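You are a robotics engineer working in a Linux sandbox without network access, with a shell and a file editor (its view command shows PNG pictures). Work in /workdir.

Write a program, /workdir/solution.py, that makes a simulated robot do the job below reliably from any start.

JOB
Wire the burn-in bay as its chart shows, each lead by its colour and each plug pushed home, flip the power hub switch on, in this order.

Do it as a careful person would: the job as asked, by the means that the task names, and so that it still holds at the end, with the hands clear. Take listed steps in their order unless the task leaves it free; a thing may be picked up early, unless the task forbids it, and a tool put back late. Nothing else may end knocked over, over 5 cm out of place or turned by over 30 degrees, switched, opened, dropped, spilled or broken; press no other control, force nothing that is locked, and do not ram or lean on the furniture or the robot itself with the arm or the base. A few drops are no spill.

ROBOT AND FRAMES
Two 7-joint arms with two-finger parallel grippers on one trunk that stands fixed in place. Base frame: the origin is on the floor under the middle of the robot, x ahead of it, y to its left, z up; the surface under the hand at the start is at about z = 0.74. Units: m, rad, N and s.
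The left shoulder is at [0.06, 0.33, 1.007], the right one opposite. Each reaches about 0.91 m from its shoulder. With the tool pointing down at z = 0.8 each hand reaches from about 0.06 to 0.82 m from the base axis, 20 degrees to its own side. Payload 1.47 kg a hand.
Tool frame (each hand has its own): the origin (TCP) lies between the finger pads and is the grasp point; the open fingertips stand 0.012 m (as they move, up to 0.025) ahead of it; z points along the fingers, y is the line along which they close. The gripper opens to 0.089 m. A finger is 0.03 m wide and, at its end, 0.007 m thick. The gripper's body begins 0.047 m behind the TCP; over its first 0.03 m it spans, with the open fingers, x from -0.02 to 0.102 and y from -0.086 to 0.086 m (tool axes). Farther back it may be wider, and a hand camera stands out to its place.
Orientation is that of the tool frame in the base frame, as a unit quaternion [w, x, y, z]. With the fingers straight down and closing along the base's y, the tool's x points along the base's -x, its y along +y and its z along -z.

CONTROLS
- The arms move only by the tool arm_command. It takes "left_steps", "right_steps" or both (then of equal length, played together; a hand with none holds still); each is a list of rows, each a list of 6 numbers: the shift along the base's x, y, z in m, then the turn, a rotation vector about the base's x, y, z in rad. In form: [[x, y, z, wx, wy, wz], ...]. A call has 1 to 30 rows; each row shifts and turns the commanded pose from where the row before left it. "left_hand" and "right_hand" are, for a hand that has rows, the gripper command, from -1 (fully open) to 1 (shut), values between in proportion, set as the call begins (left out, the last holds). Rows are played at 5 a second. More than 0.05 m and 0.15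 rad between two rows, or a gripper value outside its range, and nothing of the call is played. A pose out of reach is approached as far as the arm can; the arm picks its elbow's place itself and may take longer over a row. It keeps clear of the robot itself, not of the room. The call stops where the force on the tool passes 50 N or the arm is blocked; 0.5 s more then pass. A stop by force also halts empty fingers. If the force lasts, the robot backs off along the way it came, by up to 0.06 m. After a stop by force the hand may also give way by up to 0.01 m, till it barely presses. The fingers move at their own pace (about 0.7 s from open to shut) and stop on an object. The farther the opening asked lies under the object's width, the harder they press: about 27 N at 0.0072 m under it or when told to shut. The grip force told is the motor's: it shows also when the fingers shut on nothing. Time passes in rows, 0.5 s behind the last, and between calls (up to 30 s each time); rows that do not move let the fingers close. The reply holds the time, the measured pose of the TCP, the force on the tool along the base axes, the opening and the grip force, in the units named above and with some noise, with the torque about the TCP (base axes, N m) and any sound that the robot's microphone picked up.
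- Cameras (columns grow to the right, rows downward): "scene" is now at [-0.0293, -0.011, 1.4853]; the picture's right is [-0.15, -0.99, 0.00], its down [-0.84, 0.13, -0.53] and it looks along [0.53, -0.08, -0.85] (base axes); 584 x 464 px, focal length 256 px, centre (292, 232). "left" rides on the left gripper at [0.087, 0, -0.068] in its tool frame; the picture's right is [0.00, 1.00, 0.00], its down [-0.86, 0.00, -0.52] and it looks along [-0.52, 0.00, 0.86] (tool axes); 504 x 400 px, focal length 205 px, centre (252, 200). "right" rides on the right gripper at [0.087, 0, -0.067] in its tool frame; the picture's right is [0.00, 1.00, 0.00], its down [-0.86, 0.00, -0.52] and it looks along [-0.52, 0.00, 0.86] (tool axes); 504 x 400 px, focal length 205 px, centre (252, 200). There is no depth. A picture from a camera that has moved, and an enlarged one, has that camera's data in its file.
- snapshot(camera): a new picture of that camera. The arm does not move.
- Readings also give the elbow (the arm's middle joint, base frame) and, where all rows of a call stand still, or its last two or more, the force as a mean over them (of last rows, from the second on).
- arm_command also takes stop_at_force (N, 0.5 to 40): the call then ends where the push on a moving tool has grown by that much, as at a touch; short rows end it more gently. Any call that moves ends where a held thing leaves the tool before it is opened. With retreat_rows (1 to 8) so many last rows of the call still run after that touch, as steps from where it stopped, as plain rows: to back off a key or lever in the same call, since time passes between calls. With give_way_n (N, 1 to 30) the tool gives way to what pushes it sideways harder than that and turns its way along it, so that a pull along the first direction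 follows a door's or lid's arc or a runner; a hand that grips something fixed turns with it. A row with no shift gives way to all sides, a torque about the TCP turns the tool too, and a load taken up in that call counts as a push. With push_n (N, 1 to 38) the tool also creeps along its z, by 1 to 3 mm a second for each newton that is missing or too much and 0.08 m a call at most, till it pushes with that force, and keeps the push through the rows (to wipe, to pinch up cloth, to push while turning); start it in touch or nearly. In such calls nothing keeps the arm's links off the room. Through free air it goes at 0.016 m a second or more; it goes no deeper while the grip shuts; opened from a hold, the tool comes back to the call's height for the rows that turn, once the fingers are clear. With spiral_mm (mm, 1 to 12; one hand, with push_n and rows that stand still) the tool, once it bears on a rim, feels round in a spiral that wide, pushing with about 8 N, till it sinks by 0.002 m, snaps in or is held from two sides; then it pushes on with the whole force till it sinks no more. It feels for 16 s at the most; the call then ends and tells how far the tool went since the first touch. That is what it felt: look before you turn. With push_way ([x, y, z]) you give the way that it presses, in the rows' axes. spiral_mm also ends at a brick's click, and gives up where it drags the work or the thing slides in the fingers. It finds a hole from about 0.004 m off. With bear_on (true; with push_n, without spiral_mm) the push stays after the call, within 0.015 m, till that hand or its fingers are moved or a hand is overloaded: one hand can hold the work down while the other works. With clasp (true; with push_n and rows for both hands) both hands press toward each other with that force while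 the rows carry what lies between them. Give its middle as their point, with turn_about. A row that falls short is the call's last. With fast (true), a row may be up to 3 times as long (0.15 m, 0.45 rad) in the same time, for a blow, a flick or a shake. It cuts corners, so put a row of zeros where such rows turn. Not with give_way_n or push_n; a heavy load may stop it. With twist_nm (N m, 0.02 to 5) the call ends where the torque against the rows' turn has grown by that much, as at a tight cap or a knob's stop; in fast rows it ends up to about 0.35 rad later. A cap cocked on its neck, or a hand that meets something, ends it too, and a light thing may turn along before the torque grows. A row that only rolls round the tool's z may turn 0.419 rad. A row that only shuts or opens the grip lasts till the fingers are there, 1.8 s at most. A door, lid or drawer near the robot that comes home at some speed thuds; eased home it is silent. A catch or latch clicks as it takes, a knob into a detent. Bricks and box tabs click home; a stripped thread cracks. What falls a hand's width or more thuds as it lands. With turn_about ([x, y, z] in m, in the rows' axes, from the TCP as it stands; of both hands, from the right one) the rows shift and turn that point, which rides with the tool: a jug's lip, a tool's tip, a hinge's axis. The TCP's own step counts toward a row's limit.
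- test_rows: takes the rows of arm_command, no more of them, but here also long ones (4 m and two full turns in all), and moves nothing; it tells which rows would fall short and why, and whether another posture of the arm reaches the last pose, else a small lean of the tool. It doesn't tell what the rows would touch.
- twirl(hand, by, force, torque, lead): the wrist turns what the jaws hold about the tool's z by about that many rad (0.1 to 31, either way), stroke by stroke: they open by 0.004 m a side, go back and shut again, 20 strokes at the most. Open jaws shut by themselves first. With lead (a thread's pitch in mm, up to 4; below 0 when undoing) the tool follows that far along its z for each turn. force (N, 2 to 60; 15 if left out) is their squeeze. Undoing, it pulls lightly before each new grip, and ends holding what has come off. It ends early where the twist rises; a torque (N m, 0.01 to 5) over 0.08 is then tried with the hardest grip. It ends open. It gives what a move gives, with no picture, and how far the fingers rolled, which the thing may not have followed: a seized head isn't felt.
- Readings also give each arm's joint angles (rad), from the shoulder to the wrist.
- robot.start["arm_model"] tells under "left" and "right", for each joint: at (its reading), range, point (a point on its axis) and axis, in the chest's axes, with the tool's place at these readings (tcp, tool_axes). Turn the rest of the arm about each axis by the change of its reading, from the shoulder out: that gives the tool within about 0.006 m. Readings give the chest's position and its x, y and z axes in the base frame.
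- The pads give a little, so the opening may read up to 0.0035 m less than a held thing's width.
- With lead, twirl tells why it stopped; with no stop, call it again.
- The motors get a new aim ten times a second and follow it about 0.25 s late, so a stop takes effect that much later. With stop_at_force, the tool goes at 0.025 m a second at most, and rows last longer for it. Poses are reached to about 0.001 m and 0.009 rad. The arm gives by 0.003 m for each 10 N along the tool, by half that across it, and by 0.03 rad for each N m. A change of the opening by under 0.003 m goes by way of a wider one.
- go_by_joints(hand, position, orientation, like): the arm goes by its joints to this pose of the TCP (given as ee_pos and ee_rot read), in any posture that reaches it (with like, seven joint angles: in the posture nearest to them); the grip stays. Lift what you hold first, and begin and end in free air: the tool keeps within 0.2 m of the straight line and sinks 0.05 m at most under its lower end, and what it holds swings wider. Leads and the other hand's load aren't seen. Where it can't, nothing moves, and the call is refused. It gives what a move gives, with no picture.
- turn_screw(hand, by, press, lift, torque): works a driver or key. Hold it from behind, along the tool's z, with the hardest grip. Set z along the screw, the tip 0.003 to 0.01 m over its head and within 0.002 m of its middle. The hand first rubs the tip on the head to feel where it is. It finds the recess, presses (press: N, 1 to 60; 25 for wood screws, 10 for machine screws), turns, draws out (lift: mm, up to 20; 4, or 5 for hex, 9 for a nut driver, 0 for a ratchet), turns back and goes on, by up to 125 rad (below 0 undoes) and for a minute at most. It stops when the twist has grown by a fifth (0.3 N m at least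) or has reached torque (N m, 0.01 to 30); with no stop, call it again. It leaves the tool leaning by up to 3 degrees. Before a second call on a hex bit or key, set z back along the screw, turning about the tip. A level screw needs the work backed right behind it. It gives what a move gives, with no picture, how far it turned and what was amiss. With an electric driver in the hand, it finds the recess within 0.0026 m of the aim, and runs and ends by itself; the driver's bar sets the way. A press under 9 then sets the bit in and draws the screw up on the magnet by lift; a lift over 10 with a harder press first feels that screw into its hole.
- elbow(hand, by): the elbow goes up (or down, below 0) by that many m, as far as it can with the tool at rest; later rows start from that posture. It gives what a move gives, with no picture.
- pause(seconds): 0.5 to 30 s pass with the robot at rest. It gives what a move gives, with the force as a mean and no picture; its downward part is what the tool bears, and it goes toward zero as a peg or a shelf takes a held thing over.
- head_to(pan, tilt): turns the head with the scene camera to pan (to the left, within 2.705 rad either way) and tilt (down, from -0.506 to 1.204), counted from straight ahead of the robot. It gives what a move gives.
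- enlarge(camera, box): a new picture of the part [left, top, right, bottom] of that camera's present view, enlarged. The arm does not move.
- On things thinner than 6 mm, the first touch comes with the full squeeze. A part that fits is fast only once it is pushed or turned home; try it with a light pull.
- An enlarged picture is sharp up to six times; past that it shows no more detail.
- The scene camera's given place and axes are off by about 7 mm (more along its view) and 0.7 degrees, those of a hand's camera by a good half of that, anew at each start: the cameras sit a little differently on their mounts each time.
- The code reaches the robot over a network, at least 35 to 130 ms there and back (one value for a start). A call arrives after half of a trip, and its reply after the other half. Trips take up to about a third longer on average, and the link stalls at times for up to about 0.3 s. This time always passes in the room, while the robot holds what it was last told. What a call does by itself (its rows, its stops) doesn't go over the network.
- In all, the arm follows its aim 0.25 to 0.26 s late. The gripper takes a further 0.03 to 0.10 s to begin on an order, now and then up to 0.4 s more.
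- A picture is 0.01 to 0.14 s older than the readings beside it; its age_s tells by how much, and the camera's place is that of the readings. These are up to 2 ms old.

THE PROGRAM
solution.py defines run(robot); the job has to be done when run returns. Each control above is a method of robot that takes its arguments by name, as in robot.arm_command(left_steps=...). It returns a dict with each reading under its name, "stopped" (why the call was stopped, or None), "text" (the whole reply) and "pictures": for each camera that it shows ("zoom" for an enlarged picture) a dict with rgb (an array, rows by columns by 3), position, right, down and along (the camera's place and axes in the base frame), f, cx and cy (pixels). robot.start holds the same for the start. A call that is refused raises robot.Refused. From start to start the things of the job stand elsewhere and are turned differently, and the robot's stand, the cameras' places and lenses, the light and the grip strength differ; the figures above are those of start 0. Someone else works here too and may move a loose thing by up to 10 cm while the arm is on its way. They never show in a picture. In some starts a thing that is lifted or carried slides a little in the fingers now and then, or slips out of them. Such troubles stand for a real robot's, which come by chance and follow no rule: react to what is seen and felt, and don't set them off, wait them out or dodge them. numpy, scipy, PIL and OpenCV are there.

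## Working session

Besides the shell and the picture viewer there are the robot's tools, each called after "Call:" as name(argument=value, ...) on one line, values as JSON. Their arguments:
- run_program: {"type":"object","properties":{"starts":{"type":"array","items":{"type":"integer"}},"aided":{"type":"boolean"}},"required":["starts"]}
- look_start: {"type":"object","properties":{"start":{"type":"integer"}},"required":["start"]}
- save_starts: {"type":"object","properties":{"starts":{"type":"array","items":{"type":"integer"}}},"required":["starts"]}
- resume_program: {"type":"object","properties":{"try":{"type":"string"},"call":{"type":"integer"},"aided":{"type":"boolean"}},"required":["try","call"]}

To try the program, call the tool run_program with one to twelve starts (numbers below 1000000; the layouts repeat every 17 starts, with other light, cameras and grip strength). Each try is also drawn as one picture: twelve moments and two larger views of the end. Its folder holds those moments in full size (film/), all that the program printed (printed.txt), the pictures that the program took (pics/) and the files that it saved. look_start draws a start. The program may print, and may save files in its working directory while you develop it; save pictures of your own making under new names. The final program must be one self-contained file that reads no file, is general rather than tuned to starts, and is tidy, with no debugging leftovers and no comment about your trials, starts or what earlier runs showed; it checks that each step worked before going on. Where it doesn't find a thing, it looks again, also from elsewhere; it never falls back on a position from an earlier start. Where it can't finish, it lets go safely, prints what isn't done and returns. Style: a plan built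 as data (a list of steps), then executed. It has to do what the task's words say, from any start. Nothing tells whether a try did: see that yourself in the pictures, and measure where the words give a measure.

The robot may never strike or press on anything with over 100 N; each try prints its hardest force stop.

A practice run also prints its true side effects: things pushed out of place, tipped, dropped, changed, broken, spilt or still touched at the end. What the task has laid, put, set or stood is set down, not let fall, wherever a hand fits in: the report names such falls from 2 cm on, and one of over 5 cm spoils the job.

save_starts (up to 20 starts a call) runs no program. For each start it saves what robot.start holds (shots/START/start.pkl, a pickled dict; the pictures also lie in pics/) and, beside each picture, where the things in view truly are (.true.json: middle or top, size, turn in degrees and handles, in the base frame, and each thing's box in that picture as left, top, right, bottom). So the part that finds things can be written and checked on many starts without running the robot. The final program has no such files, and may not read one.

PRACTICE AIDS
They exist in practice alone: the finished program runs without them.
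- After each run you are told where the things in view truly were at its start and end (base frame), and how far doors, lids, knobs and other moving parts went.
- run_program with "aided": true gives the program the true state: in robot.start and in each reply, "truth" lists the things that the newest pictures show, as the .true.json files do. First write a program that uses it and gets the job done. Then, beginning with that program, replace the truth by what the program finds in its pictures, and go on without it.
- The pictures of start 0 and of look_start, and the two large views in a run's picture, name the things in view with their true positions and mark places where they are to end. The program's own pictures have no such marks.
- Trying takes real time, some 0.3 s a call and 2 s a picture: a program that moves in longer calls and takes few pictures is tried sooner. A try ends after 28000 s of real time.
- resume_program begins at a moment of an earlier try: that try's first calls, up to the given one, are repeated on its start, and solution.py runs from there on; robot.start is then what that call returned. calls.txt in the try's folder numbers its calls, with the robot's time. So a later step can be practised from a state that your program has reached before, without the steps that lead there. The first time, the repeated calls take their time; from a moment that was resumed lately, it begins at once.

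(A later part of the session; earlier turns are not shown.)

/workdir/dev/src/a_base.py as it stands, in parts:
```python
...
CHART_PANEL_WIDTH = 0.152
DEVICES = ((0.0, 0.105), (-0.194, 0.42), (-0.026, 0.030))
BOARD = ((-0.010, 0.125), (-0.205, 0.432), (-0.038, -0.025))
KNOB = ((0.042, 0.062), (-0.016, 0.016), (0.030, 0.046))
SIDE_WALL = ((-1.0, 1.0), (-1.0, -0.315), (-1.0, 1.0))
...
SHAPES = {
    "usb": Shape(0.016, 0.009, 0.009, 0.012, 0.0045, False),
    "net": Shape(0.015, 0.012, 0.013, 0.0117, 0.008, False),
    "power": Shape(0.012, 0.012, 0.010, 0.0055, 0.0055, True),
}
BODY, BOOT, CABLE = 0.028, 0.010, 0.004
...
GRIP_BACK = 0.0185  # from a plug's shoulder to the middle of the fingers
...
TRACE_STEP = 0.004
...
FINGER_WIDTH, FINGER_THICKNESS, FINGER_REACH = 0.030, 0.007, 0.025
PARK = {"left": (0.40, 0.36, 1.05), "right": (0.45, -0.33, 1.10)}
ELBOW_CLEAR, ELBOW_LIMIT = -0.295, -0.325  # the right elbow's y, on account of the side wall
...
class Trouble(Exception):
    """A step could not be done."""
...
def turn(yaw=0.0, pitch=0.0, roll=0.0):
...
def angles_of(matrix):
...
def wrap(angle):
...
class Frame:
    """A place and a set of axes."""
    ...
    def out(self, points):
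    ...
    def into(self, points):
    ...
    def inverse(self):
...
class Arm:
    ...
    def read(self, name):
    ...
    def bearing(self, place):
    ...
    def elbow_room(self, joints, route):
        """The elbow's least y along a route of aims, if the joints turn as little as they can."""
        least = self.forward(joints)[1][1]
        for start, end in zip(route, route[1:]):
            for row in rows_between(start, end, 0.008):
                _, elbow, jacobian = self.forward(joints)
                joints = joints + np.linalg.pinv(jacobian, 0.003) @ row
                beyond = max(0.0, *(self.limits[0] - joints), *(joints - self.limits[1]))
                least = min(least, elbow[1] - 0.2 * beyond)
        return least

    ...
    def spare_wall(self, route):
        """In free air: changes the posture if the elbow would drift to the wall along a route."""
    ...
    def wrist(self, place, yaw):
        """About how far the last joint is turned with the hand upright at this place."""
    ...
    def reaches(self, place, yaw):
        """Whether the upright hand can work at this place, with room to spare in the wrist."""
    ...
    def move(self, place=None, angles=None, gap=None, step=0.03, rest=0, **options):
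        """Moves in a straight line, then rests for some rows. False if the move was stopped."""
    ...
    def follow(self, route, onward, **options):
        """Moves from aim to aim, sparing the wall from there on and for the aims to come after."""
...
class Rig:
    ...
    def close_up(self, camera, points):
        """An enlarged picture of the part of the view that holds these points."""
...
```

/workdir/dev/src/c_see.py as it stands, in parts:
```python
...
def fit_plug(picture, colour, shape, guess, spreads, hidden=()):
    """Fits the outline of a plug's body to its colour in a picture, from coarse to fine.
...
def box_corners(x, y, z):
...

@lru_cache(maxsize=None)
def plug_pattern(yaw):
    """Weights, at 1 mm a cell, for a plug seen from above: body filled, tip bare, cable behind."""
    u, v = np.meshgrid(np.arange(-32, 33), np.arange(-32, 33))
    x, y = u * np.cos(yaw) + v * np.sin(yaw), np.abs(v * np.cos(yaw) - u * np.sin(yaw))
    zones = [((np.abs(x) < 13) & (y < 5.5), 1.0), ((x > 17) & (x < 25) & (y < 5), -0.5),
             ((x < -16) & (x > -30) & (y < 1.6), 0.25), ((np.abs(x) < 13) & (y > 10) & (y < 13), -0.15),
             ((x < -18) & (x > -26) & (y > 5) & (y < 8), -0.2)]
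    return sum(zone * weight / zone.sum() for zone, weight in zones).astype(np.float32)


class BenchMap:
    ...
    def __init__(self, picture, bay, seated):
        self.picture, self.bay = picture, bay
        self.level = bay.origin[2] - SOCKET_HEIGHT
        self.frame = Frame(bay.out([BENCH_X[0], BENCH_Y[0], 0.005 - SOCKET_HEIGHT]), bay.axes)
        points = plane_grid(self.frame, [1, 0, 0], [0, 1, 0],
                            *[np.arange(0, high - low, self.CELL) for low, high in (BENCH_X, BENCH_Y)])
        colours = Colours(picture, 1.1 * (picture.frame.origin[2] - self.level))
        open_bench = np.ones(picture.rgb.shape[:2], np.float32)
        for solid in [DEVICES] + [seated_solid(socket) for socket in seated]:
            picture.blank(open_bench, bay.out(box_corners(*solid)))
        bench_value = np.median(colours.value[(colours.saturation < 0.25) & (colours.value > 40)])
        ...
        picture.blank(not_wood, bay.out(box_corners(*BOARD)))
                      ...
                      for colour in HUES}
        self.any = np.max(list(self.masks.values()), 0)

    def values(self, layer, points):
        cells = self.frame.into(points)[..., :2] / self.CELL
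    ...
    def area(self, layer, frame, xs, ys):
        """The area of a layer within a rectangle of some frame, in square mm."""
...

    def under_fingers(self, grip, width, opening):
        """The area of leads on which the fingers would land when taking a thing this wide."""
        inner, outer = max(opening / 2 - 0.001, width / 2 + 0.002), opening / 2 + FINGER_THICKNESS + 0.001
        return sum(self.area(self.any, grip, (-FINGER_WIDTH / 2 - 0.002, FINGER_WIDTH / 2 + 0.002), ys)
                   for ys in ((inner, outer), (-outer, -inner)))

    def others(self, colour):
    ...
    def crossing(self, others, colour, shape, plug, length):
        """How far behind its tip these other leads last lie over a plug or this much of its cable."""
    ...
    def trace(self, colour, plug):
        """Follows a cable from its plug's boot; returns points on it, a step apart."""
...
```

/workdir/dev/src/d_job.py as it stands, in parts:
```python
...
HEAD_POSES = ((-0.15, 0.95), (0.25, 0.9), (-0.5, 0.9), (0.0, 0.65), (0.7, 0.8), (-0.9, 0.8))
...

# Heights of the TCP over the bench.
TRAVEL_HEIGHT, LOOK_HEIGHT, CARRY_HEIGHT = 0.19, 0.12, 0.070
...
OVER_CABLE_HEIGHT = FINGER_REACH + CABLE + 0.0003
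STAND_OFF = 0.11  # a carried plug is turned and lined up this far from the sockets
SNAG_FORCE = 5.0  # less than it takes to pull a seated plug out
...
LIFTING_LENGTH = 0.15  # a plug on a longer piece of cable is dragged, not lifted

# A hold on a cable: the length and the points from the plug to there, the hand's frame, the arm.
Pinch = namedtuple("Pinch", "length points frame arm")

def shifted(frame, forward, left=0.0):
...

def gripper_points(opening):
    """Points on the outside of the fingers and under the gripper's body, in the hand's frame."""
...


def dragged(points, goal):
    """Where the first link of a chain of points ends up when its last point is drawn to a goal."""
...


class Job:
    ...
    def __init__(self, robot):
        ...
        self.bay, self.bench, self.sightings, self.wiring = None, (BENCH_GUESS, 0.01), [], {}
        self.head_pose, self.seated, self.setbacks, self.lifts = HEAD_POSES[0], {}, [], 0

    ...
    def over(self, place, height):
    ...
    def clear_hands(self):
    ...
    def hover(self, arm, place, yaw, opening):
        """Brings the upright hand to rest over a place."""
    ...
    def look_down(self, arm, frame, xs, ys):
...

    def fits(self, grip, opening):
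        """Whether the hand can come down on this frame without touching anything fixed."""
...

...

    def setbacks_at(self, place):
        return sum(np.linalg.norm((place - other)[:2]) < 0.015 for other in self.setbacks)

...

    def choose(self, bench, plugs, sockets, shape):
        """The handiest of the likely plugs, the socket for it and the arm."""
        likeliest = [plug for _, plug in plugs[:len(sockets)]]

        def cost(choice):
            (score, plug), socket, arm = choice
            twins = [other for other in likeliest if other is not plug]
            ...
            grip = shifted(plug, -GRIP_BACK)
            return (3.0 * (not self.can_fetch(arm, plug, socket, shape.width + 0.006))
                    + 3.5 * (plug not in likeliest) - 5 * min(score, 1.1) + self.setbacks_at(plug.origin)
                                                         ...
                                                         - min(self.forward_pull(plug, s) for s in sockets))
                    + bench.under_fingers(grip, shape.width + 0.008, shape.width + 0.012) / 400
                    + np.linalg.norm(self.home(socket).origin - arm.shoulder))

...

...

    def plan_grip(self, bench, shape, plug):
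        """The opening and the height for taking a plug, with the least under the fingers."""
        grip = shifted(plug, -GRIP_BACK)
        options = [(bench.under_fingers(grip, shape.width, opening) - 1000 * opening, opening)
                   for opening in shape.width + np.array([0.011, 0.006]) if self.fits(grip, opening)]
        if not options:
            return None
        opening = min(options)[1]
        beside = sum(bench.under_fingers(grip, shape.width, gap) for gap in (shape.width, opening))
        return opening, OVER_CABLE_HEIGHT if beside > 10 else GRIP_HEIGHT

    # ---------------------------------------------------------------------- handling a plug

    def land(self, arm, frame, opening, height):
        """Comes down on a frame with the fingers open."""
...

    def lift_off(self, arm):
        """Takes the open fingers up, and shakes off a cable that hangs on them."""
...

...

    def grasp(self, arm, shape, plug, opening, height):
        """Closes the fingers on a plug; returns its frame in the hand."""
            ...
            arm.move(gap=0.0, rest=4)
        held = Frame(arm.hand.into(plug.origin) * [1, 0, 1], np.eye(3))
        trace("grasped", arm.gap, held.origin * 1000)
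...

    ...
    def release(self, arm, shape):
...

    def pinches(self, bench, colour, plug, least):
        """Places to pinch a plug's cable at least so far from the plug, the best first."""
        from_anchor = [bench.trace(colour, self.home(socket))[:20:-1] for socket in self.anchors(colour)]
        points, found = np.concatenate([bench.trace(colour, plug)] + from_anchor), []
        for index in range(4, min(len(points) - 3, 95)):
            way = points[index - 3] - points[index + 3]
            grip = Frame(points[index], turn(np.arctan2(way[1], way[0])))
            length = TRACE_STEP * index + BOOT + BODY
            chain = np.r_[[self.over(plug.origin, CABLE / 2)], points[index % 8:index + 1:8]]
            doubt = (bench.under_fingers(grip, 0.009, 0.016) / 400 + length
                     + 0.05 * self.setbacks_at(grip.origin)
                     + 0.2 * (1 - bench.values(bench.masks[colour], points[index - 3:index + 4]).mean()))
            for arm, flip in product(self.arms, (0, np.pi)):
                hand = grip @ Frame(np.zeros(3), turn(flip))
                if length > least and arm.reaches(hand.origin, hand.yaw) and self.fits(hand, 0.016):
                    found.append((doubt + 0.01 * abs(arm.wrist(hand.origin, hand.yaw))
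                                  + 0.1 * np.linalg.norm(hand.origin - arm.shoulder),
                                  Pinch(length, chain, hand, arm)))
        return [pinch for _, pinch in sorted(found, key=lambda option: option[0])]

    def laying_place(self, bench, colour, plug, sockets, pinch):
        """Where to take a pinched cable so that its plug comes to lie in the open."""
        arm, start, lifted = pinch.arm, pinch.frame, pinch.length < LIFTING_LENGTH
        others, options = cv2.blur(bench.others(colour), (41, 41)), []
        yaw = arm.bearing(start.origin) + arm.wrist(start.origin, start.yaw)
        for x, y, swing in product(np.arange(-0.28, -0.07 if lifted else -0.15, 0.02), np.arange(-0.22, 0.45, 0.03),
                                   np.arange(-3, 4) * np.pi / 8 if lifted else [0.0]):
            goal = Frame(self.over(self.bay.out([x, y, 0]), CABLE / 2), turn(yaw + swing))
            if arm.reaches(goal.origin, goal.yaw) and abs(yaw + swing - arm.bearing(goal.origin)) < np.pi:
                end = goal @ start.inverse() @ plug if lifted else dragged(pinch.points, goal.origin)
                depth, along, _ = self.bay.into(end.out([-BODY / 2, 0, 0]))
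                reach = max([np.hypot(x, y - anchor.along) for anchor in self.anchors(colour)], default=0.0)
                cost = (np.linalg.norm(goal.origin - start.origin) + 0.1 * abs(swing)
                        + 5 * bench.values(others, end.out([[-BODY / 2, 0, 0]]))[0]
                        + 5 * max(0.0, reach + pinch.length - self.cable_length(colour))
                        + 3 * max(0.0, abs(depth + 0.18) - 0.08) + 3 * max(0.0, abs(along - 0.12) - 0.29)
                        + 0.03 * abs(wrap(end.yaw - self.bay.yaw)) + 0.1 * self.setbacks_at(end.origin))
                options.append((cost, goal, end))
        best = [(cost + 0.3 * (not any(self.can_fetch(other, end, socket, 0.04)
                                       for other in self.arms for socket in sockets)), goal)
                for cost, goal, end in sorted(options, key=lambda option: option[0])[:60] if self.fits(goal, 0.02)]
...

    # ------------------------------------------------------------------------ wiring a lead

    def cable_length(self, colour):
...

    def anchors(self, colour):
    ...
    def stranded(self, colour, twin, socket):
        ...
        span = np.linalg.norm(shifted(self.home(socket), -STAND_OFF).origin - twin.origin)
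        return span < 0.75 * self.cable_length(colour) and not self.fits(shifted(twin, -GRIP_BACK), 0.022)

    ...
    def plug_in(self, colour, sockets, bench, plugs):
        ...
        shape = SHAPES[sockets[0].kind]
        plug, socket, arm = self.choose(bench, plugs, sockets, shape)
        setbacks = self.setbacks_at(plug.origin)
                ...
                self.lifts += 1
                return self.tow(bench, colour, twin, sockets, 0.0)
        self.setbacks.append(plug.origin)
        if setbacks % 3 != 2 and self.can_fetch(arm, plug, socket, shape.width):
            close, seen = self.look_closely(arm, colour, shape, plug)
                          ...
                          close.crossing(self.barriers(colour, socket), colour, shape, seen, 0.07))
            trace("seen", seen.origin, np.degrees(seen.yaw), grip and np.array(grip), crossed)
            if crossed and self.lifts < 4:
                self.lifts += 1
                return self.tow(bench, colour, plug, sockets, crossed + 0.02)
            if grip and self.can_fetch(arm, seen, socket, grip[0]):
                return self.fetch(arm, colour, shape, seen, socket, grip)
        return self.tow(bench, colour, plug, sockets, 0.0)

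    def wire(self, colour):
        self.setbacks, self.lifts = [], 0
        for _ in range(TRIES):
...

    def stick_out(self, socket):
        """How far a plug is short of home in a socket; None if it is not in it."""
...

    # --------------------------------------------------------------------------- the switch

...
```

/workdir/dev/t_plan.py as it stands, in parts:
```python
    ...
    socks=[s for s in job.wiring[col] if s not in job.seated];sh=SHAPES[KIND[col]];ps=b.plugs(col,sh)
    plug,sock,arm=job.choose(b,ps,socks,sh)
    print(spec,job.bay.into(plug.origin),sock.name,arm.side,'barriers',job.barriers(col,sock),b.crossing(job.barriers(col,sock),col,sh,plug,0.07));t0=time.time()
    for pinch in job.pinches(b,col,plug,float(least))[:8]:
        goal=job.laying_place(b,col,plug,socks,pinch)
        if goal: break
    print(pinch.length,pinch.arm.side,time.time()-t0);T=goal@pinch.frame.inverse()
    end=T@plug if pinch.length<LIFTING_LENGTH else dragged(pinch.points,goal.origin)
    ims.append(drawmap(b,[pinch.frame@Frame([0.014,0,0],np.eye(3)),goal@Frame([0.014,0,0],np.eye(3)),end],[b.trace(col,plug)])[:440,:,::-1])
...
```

```bash
cd /workdir && python - <<'E'
def edit(p,pairs):
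    s=open(p).read()
    for a,b in pairs:
        assert s.count(a)==1,(s.count(a),a)
        s=s.replace(a,b)
    open(p,'w').write(s)
edit('dev/src/a_base.py',[
('''DEVICES = ((0.0, 0.105), (-0.194, 0.42), (-0.026, 0.030))
''','''# Boxes, as their extents in x, y and z: the row of devices, and the two that stand taller.
DEVICES = [((0.0, 0.105), (-0.194, 0.42), (-0.026, 0.024)), ((0.0, 0.105), (-0.059, 0.059), (0.0, 0.027)),
           ((0.0, 0.105), (0.235, 0.349), (0.0, 0.029))]
'''),
('''        """The elbow's least y along a route of aims, if the joints turn as little as they can."""
''','''        """The elbow's least y along a route of aims, if the joints turn as little as they can.

        Less is counted beyond a joint's limit and near a singularity, where the elbow may swing.
        """
'''),
('''                least = min(least, elbow[1] - 0.2 * beyond)
''','''                cramped = max(0.0, 0.1 - np.linalg.norm(jacobian, -2))
                least = min(least, elbow[1] - 0.2 * beyond - 3 * cramped)
'''),
('''PARK = {''','''# A finger's outline, from its tip up: height over the TCP, reach outward from its pad, half width.
FINGER_OUTLINE = np.array([(-FINGER_REACH, FINGER_THICKNESS, 0.015), (-0.0165, 0.0135, 0.015),
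                           (0.015, 0.0135, 0.015), (0.021, 0.017, 0.015), (0.0305, 0.033, 0.008),
                           (0.0425, 0.052, 0.008)])
PARK = {'''),
])
edit('dev/src/c_see.py',[
("for solid in [DEVICES] + [seated","for solid in DEVICES + [seated"),
('''        self.any = np.max(list(self.masks.values()), 0)
''','''        self.any = np.max(list(self.masks.values()), 0)
        self.bulk = cv2.morphologyEx(self.any, cv2.MORPH_OPEN, cv2.getStructuringElement(cv2.MORPH_ELLIPSE, (9, 9)))
'''),
('''    def under_fingers(self, grip, width, opening):
        """The area of leads on which the fingers would land when taking a thing this wide."""''','''    def under_fingers(self, layer, grip, width, opening):
        """The area of a layer on which the fingers would land when taking a thing this wide."""'''),
("return sum(self.area(self.any, grip, (-FINGER","return sum(self.area(layer, grip, (-FINGER"),
])
s=open('dev/src/d_job.py').read()
def between(a,b):
    i=s.index(a);return s[i:s.index(b,i)]
edit('dev/src/d_job.py',[
(between("# Heights of the TCP","STAND_OFF ="),'''# Heights over the bench: of the TCP, and of the fingertips as they close.
TRAVEL_HEIGHT, LOOK_HEIGHT, CARRY_HEIGHT, GRIP_HEIGHT = 0.19, 0.12, 0.070, FINGER_REACH + 0.0015
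AT_PLUG, AT_CABLE, OVER_CABLE = 0.0015, 0.0005, CABLE + 0.0003
# Near the devices the hand may lean away from them by these angles.
PLUG_LEANS, CABLE_LEANS = np.radians([0, 5, 10]), np.radians([0, 5])
'''),
(between("def gripper_points","def dragged"),'''@lru_cache(maxsize=None)
def gripper_points(opening):
    """Points on the outside of the fingers and under the gripper's body, in the hand's frame."""
    heights, outward, half_width = FINGER_OUTLINE.T
    fingers = [(share * np.interp(z, heights, half_width), side * (opening / 2 + np.interp(z, heights, outward)), z)
               for z in np.linspace(heights[0], heights[-1], 46) for share in (-1, 0, 1) for side in (-1, 1)]
    return np.r_[fingers, box_corners(np.linspace(-0.03, 0.102, 11), np.linspace(-0.07, 0.07, 11), [0.047])]


'''),
(between("    def fits(self","    def setbacks_at"),'''    def fits(self, hand, opening):
        """Whether the hand keeps clear of everything fixed."""
        x, y, z = self.bay.into(hand.out(gripper_points(opening))).T
        solids = [*DEVICES, BOARD, KNOB, SIDE_WALL, *map(seated_solid, self.seated)]
        return not any(np.any((x > xs[0] - 0.002) & (x < xs[1] + 0.002) & (y > ys[0] - 0.002)
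                              & (y < ys[1] + 0.002) & (z < zs[1] + 0.001)) for xs, ys, zs in solids)

    def stance(self, grip, opening, height=AT_PLUG, leans=PLUG_LEANS):
        """The most upright frame of the hand that has its fingertips at a grip; None if none fits."""
        for lean in leans:
            axes = turn(grip.yaw, 0, -np.copysign(lean, np.sin(grip.yaw - self.bay.yaw)))
            tips = self.over(grip.origin, max(height, (opening / 2 + FINGER_THICKNESS) * np.sin(lean)))
            hand = Frame(tips + FINGER_REACH * axes[:, 2], axes)
            if self.fits(hand, opening):
                return hand
        return None

    def can_fetch(self, arm, plug, socket, opening):
        grip = shifted(plug, -GRIP_BACK)
        return (arm.reaches(grip.origin, grip.yaw) and self.stance(grip, opening) is not None
                and arm.reaches(shifted(self.home(socket), -GRIP_BACK).origin, self.bay.yaw))

'''),
("    def choose(self, bench, plugs, sockets, shape):","    def choose(self, bench, colour, plugs, sockets, shape):"),
('''        likeliest = [plug for _, plug in plugs[:len(sockets)]]
''','''        likeliest = [plug for _, plug in plugs[:len(sockets)]]
        wired = set(self.seated.values()) - {colour}
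        pinned = [plug for plug in likeliest if bench.crossing(wired, colour, shape, plug, 0.12)]
'''),
("return (3.0 * (not self.can_fetch(arm, plug, socket, shape.width + 0.006))","return (3.0 * (not self.can_fetch(arm, plug, socket, shape.width + 0.006)) + 1.0 * (plug in pinned)"),
("+ bench.under_fingers(grip, shape.width + 0.008, shape.width + 0.012) / 400","+ bench.under_fingers(bench.any, grip, shape.width + 0.008, shape.width + 0.012) / 400"),
(between("    def plan_grip","    # ---------------------------------------------------------------------- handling a plug"),'''    def plan_grip(self, bench, shape, plug):
        """The hand's frame and opening for taking a plug, with the least under the fingers; or None."""
        grip, options = shifted(plug, -GRIP_BACK), []
        for opening in shape.width + np.array([0.011, 0.006]):
            landed_on, squeezed = (bench.under_fingers(bench.any, grip, shape.width, gap)
                                   for gap in (opening, shape.width))
            hand = self.stance(grip, opening, OVER_CABLE if landed_on + squeezed > 10 else AT_PLUG)
            if hand and bench.under_fingers(bench.bulk, grip, shape.width, opening) < 10:
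                options.append((landed_on - 1000 * opening + 100 * abs(angles_of(hand.axes)[2]), hand, opening))
        return min(options, key=lambda option: option[0])[1:] if options else None

'''),
(between("    def land(self","    def lift_off"),'''    def land(self, arm, hand, opening):
        """Comes straight down to a frame of the hand, with the fingers open."""
        angles = angles_of(hand.axes)
        angles[0] = arm.angles[0] + wrap(angles[0] - arm.angles[0])
        arm.move(self.over(hand.origin, LOOK_HEIGHT - 0.03), angles, gap=opening, rest=1)
        arm.spare_wall([(hand.origin, angles)])
        if arm.move(hand.origin + [0, 0, 0.008], step=0.006, stop_at_force=6):
            arm.move(hand.origin, step=0.002, stop_at_force=5)
        if arm.hand.origin[2] > hand.origin[2] + 0.0045:
            raise Trouble("the fingers came down on something")

'''),
(between("    def grasp(self","        held = Frame(arm.hand.into"),'''    def grasp(self, arm, shape, plug, hand, opening):
        """Closes the fingers on a plug; returns its frame in the hand."""
        self.land(arm, hand, opening)
        arm.move(gap=0.0, rest=4)
        if arm.gap > shape.width + 0.0017 and arm.place[2] < self.level + FINGER_REACH + CABLE:
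            arm.move(gap=opening + 0.006, rest=2)
            arm.move(self.over(arm.place, FINGER_REACH + OVER_CABLE), rest=1)
            arm.move(gap=0.0, rest=4)
'''),
(between("    def pinches(self","    # ------------------------------------------------------------------------ wiring a lead"),'''    def pinches(self, bench, colour, plug, least):
        """Places to pinch a plug's cable at least so far from the plug, the best first."""
        from_anchor = [bench.trace(colour, self.home(socket))[:20:-1] for socket in self.anchors(colour)]
        points, found = np.concatenate([bench.trace(colour, plug)] + from_anchor), []
        for index in range(4, min(len(points) - 3, 95)):
            way = points[index - 3] - points[index + 3]
            grip = Frame(points[index], turn(np.arctan2(way[1], way[0])))
            length = TRACE_STEP * index + BOOT + BODY
            chain = np.r_[[self.over(plug.origin, CABLE / 2)], points[index % 8:index + 1:8]]
            crowding = max(0.0, bench.area(bench.any, grip, (-0.017, 0.017), (-0.017, 0.017)) - 190)
            doubt = (length + (crowding + bench.under_fingers(bench.any, grip, 0.009, 0.014)) / 500
                     + 0.05 * self.setbacks_at(grip.origin)
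                     + 0.2 * (1 - bench.values(bench.masks[colour], points[index - 3:index + 4]).mean()))
            for arm, flip in product(self.arms, (0, np.pi)):
                hold = grip @ Frame(np.zeros(3), turn(flip))
                if (length > least and arm.reaches(hold.origin, hold.yaw)
                        and self.stance(hold, 0.02, AT_CABLE, CABLE_LEANS)):
                    found.append((doubt + 0.01 * abs(arm.wrist(hold.origin, hold.yaw))
                                  + 0.1 * np.linalg.norm(hold.origin - arm.shoulder),
                                  Pinch(length, chain, hold, arm, not least and length < LIFTING_LENGTH)))
        return [pinch for _, pinch in sorted(found, key=lambda option: option[0])]

    def laying_place(self, bench, colour, plug, sockets, pinch, least):
        """Where to take a pinched cable so that its plug comes to lie in the open, at least so far off."""
        arm, start, options = pinch.arm, pinch.frame, []
        clutter = cv2.blur(bench.any if pinch.lifted else np.maximum(bench.others(colour), bench.bulk), (51, 51))
        yaw = arm.bearing(start.origin) + arm.wrist(start.origin, start.yaw)
        for x, y, swing in product(np.arange(-0.28, -0.07 if pinch.lifted else -0.15, 0.02),
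                                   np.arange(-0.25, 0.45, 0.03),
                                   np.arange(-3, 4) * np.pi / 8 if pinch.lifted else [0.0]):
            goal = Frame(self.over(self.bay.out([x, y, 0]), CABLE / 2), turn(yaw + swing))
            if arm.reaches(goal.origin, goal.yaw) and abs(yaw + swing - arm.bearing(goal.origin)) < np.pi:
                end = goal @ start.inverse() @ plug if pinch.lifted else dragged(pinch.points, goal.origin)
                depth, along, _ = self.bay.into(end.out([-BODY / 2, 0, 0]))
                reach = max([np.hypot(x, y - anchor.along) for anchor in self.anchors(colour)], default=0.0)
                cost = (np.linalg.norm(goal.origin - start.origin) + 0.1 * abs(swing)
                        + 4 * bench.values(clutter, end.out([[-BODY / 2, 0, 0]]))[0]
                        + 5 * max(0.0, least - np.linalg.norm(end.origin - plug.origin))
                        + 5 * max(0.0, reach + pinch.length - self.cable_length(colour))
                        + 3 * max(0.0, abs(depth + 0.18) - 0.09) + 3 * max(0.0, abs(along - 0.12) - 0.29)
                        + 0.03 * abs(wrap(end.yaw - self.bay.yaw)) + 0.1 * self.setbacks_at(end.origin))
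                options.append((cost, goal, end))
        best = [(cost + 0.3 * (not any(self.can_fetch(other, end, socket, 0.05)
                                       for other in self.arms for socket in sockets)), goal)
                for cost, goal, end in sorted(options, key=lambda option: option[0])[:60]
                if self.stance(goal, 0.02, leans=[0.0])]
        return min(best, key=lambda option: option[0])[1] if best else None

    def pinch_cable(self, colour, pinch):
        """Measures the cable from over it and closes the fingers on it."""
        arm, options = pinch.arm, []
        self.setbacks.append(pinch.frame.origin)
        self.hover(arm, pinch.frame.origin, pinch.frame.yaw, 0.016)
        close = self.look_down(arm, pinch.frame, (-0.04, 0.04), (-0.05, 0.05))
        for offset, opening in product(np.arange(-0.012, 0.0121, 0.001), (0.014, 0.022)):
            grip = shifted(pinch.frame, 0, offset)
            held = close.area(close.masks[colour], grip, (-0.012, 0.012), (-0.003, 0.003))
            hand = self.stance(grip, opening, AT_CABLE, CABLE_LEANS)
            if hand and held > 40:
                options.append((5 * close.under_fingers(close.any, grip, 0.0, opening) - held
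                                + 1000 * (opening + abs(offset)), hand, opening))
        if not options:
            raise Trouble("the cable is not where it was")
        self.land(arm, *min(options, key=lambda option: option[0])[1:])
        arm.move(gap=0.0, rest=4)
        trace("pinch", arm.gap, arm.hand.origin, np.degrees(arm.angles[2]), min(o[0] for o in options))
        if not 0.002 < arm.gap < CABLE + 0.0015:
            raise Trouble("the fingers do not hold the cable alone")

    def tow(self, bench, colour, plug, sockets, least=0.0):
        """Takes a plug into the open by its cable: lifted clear and laid down trailing, or dragged.

        With a least length, that much of the lead is drawn out from under what lies over it.
        """
        for pinch in self.pinches(bench, colour, plug, least)[:8]:
            goal = self.laying_place(bench, colour, plug, sockets, pinch, max(least, 0.04))
            if goal:
                break
        else:
            raise Trouble("the cable offers no hold")
        arm, start = pinch.arm, pinch.frame
        trace("tow", pinch.length, pinch.lifted, self.bay.into(start.origin), np.degrees(start.yaw), arm.side, self.bay.into(goal.origin), np.degrees(goal.yaw))
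        self.pinch_cable(colour, pinch)
        lift = 0.9 * pinch.length if pinch.lifted else 0.03
        toward = start.into(plug.origin) * [1, 1, 0] if pinch.lifted else np.zeros(3)
        angles = np.array([arm.angles[0] + wrap(goal.yaw - start.yaw), 0, 0])
        route = [(self.over(arm.place, GRIP_HEIGHT + lift), arm.angles)]
        route += [(self.over(goal.out(ahead * toward), GRIP_HEIGHT + share * lift), angles)
                  for ahead, share in ((0.5, 1.0), (0.15, 0.55))]
        onward = [(self.over(goal.origin, height), angles) for height in (GRIP_HEIGHT + 0.002, TRAVEL_HEIGHT)]
        if arm.follow(route, onward, step=0.01, stop_at_force=SNAG_FORCE):
            arm.move(*onward[0], step=0.006, stop_at_force=SNAG_FORCE)

'''),
('''# A hold on a cable: the length and the points from the plug to there, the hand's frame, the arm.
Pinch = namedtuple("Pinch", "length points frame arm")''','''# A hold on a cable: the length and the points from the plug to there, its frame, the arm, and
# whether the plug is to be lifted by it.
Pinch = namedtuple("Pinch", "length points frame arm lifted")'''),
("and not self.fits(shifted(twin, -GRIP_BACK), 0.022)","and not self.stance(shifted(twin, -GRIP_BACK), 0.024)"),
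("self.choose(bench, plugs, sockets, shape)","self.choose(bench, colour, plugs, sockets, shape)"),
("return self.tow(bench, colour, twin, sockets, 0.0)","return self.tow(bench, colour, twin, sockets)"),
("return self.tow(bench, colour, plug, sockets, 0.0)","return self.tow(bench, colour, plug, sockets)"),
("if setbacks % 3 != 2 and","if setbacks % 2 == 0 and"),
("grip and np.array(grip), crossed)","grip and np.array([grip[1], grip[0].origin[2] - self.level, np.degrees(angles_of(grip[0].axes)[2])]), crossed)"),
("if crossed and self.lifts < 4:\n                self.lifts += 1","if crossed and self.draws < 2:\n                self.draws += 1"),
("self.can_fetch(arm, seen, socket, grip[0])","arm.reaches(grip[0].origin, grip[0].yaw)"),
("self.setbacks, self.lifts = [], 0","self.setbacks, self.lifts, self.draws = [], 0, 0"),
("self.setbacks, self.lifts = HEAD_POSES[0], {}, [], 0","self.setbacks, self.lifts, self.draws = HEAD_POSES[0], {}, [], 0, 0"),
(between("    def stick_out","    # --------------------------------------------------------------------------- the switch"),'''    def plug_at(self, socket):
        """The frame of a socket's plug, counted from its home; None if it is not in the socket."""
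        home = self.home(socket)
        picture = self.rig.close_up("scene", home.out(box_corners((-0.05, 0.01), (-0.03, 0.03), [0])))
        seen, filled = fit_plug(picture, self.seated[socket], SHAPES[socket.kind], home,
                                (0.004, 0.002, 0.0002, 0.15, 0.02))
        trace("check", socket.name, home.into(seen.origin) * 1000, np.degrees((home.inverse() @ seen).yaw), filled)
        return home.inverse() @ seen if filled > 0.6 else None

    def press_in(self, socket, loose):
        """Takes hold of a plug that has come partly out and pushes it home again."""
        shape, home = SHAPES[socket.kind], self.home(socket)
        held = [-GRIP_BACK, 0, GRIP_HEIGHT - shape.height / 2]
        grip = (home @ Frame(loose.origin, turn(loose.yaw))).out(held)
        arm = min(self.arms, key=lambda arm: np.linalg.norm(grip - arm.shoulder))
        self.hover(arm, grip, home.yaw + loose.yaw, shape.width + 0.012)
        if arm.move(grip, step=0.004, stop_at_force=4):
            arm.move(gap=0.0, rest=4)
            arm.move(shifted(home, loose.origin[0]).out(held), [home.yaw, 0, 0], step=0.001, stop_at_force=10)
            arm.move(shifted(home, 0.008).out(held), step=0.001, stop_at_force=18)
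            self.release(arm, shape)
        self.clear_hands()

    def check_wiring(self):
        """Looks at every plug, and puts right those that are not home."""
        pressed = set()
        for repairs_left in (3, 2, 1, 0):
            self.clear_hands()
            plugs = {socket: self.plug_at(socket) for socket in self.seated}
            self.seated = {socket: self.seated[socket] for socket, plug in plugs.items() if plug}
            loose = [socket for socket in self.seated
                     if max(-plugs[socket].origin[0] / 0.0012, abs(plugs[socket].yaw) / 0.12)
                     > (1.7 if socket in pressed else 1.0)]
            faulty = [colour for colour, ends in self.wiring.items()
                      if any(socket in loose or socket not in self.seated for socket in ends)]
            if not faulty:
                return
            if repairs_left:
                for socket in loose:
                    self.press_in(socket, plugs[socket])
                    pressed.add(socket)
                for colour in faulty:
                    self.wire(colour)
        raise Trouble(f"not every plug is home ({', '.join(faulty)})")

'''),
])
E
sed -i 's/job.choose(b,ps,socks,sh)/job.choose(b,col,ps,socks,sh)/; s/job.laying_place(b,col,plug,socks,pinch)/job.laying_place(b,col,plug,socks,pinch,max(float(least),0.04))/; s/pinch.length<LIFTING_LENGTH/pinch.lifted/' dev/t_plan.py
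sed -i "s/    print(spec,job.bay.into/    print([(job.bay.into(q.origin)[:2],b.crossing(set(job.seated.values())-{col},col,sh,q,0.12),job.can_fetch(arm,q,sock,sh.width+0.006)) for _,q in ps[:2]])\n&/" dev/t_plan.py
python dev/t_plan.py 014_start6,226,orange,pygr,0.06 014_start3,225,orange,pygr,0.06 014_start14,228,orange,pygr,0.07 014_start5,155,green,py,0 014_start16,49,purple,,0 014_start15,165,green,py,0 && sh dev/build.sh
```

```text
[(array([-0.241,  0.11 ]), 0.0, np.True_), (array([-0.201,  0.111]), np.float64(0.079), np.True_)]
014_start6,226,orange,pygr,0.06 [-0.241  0.11  -0.032] white computer 12 V right barriers ['green'] 0.0
0.062 right 0.21700215339660645
[(array([-0.1942, -0.0168]), np.float64(0.037), np.True_), (array([-0.207 ,  0.0131]), 0.0, np.True_)]
014_start3,225,orange,pygr,0.06 [-0.207   0.0131 -0.032 ] white computer 12 V right barriers ['green'] 0.0
0.094 right 0.20083308219909668
[(array([-0.2684, -0.0742]), 0.0, np.True_), (array([-0.2074, -0.0462]), np.float64(0.046), np.True_)]
014_start14,228,orange,pygr,0.07 [-0.2684 -0.0742 -0.032 ] white computer 12 V right barriers ['green'] 0.0
0.07400000000000001 right 0.18264031410217285
[(array([-0.1098,  0.0149]), 0.0, np.True_), (array([-0.0801,  0.0217]), 0.0, np.True_)]
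014_start5,155,green,py,0 [-0.0801  0.0217 -0.032 ] white computer NET right barriers [] 0.0
0.14200000000000002 right 0.2746455669403076
[(array([-0.057 ,  0.2379]), 0.0, np.True_), (array([-0.0209,  0.2153]), 0.0, False)]
014_start16,49,purple,,0 [-0.057   0.2379 -0.0335] drive dock USB left barriers [] 0.0
0.122 left 0.21390914916992188
[(array([-0.057 , -0.0549]), 0.0, np.True_), (array([-0.024 , -0.0329]), 0.0, False)]
014_start15,165,green,py,0 [-0.057  -0.0549 -0.032 ] white computer NET right barriers [] 0.0
0.09799999999999999 right 0.2565035820007324
```

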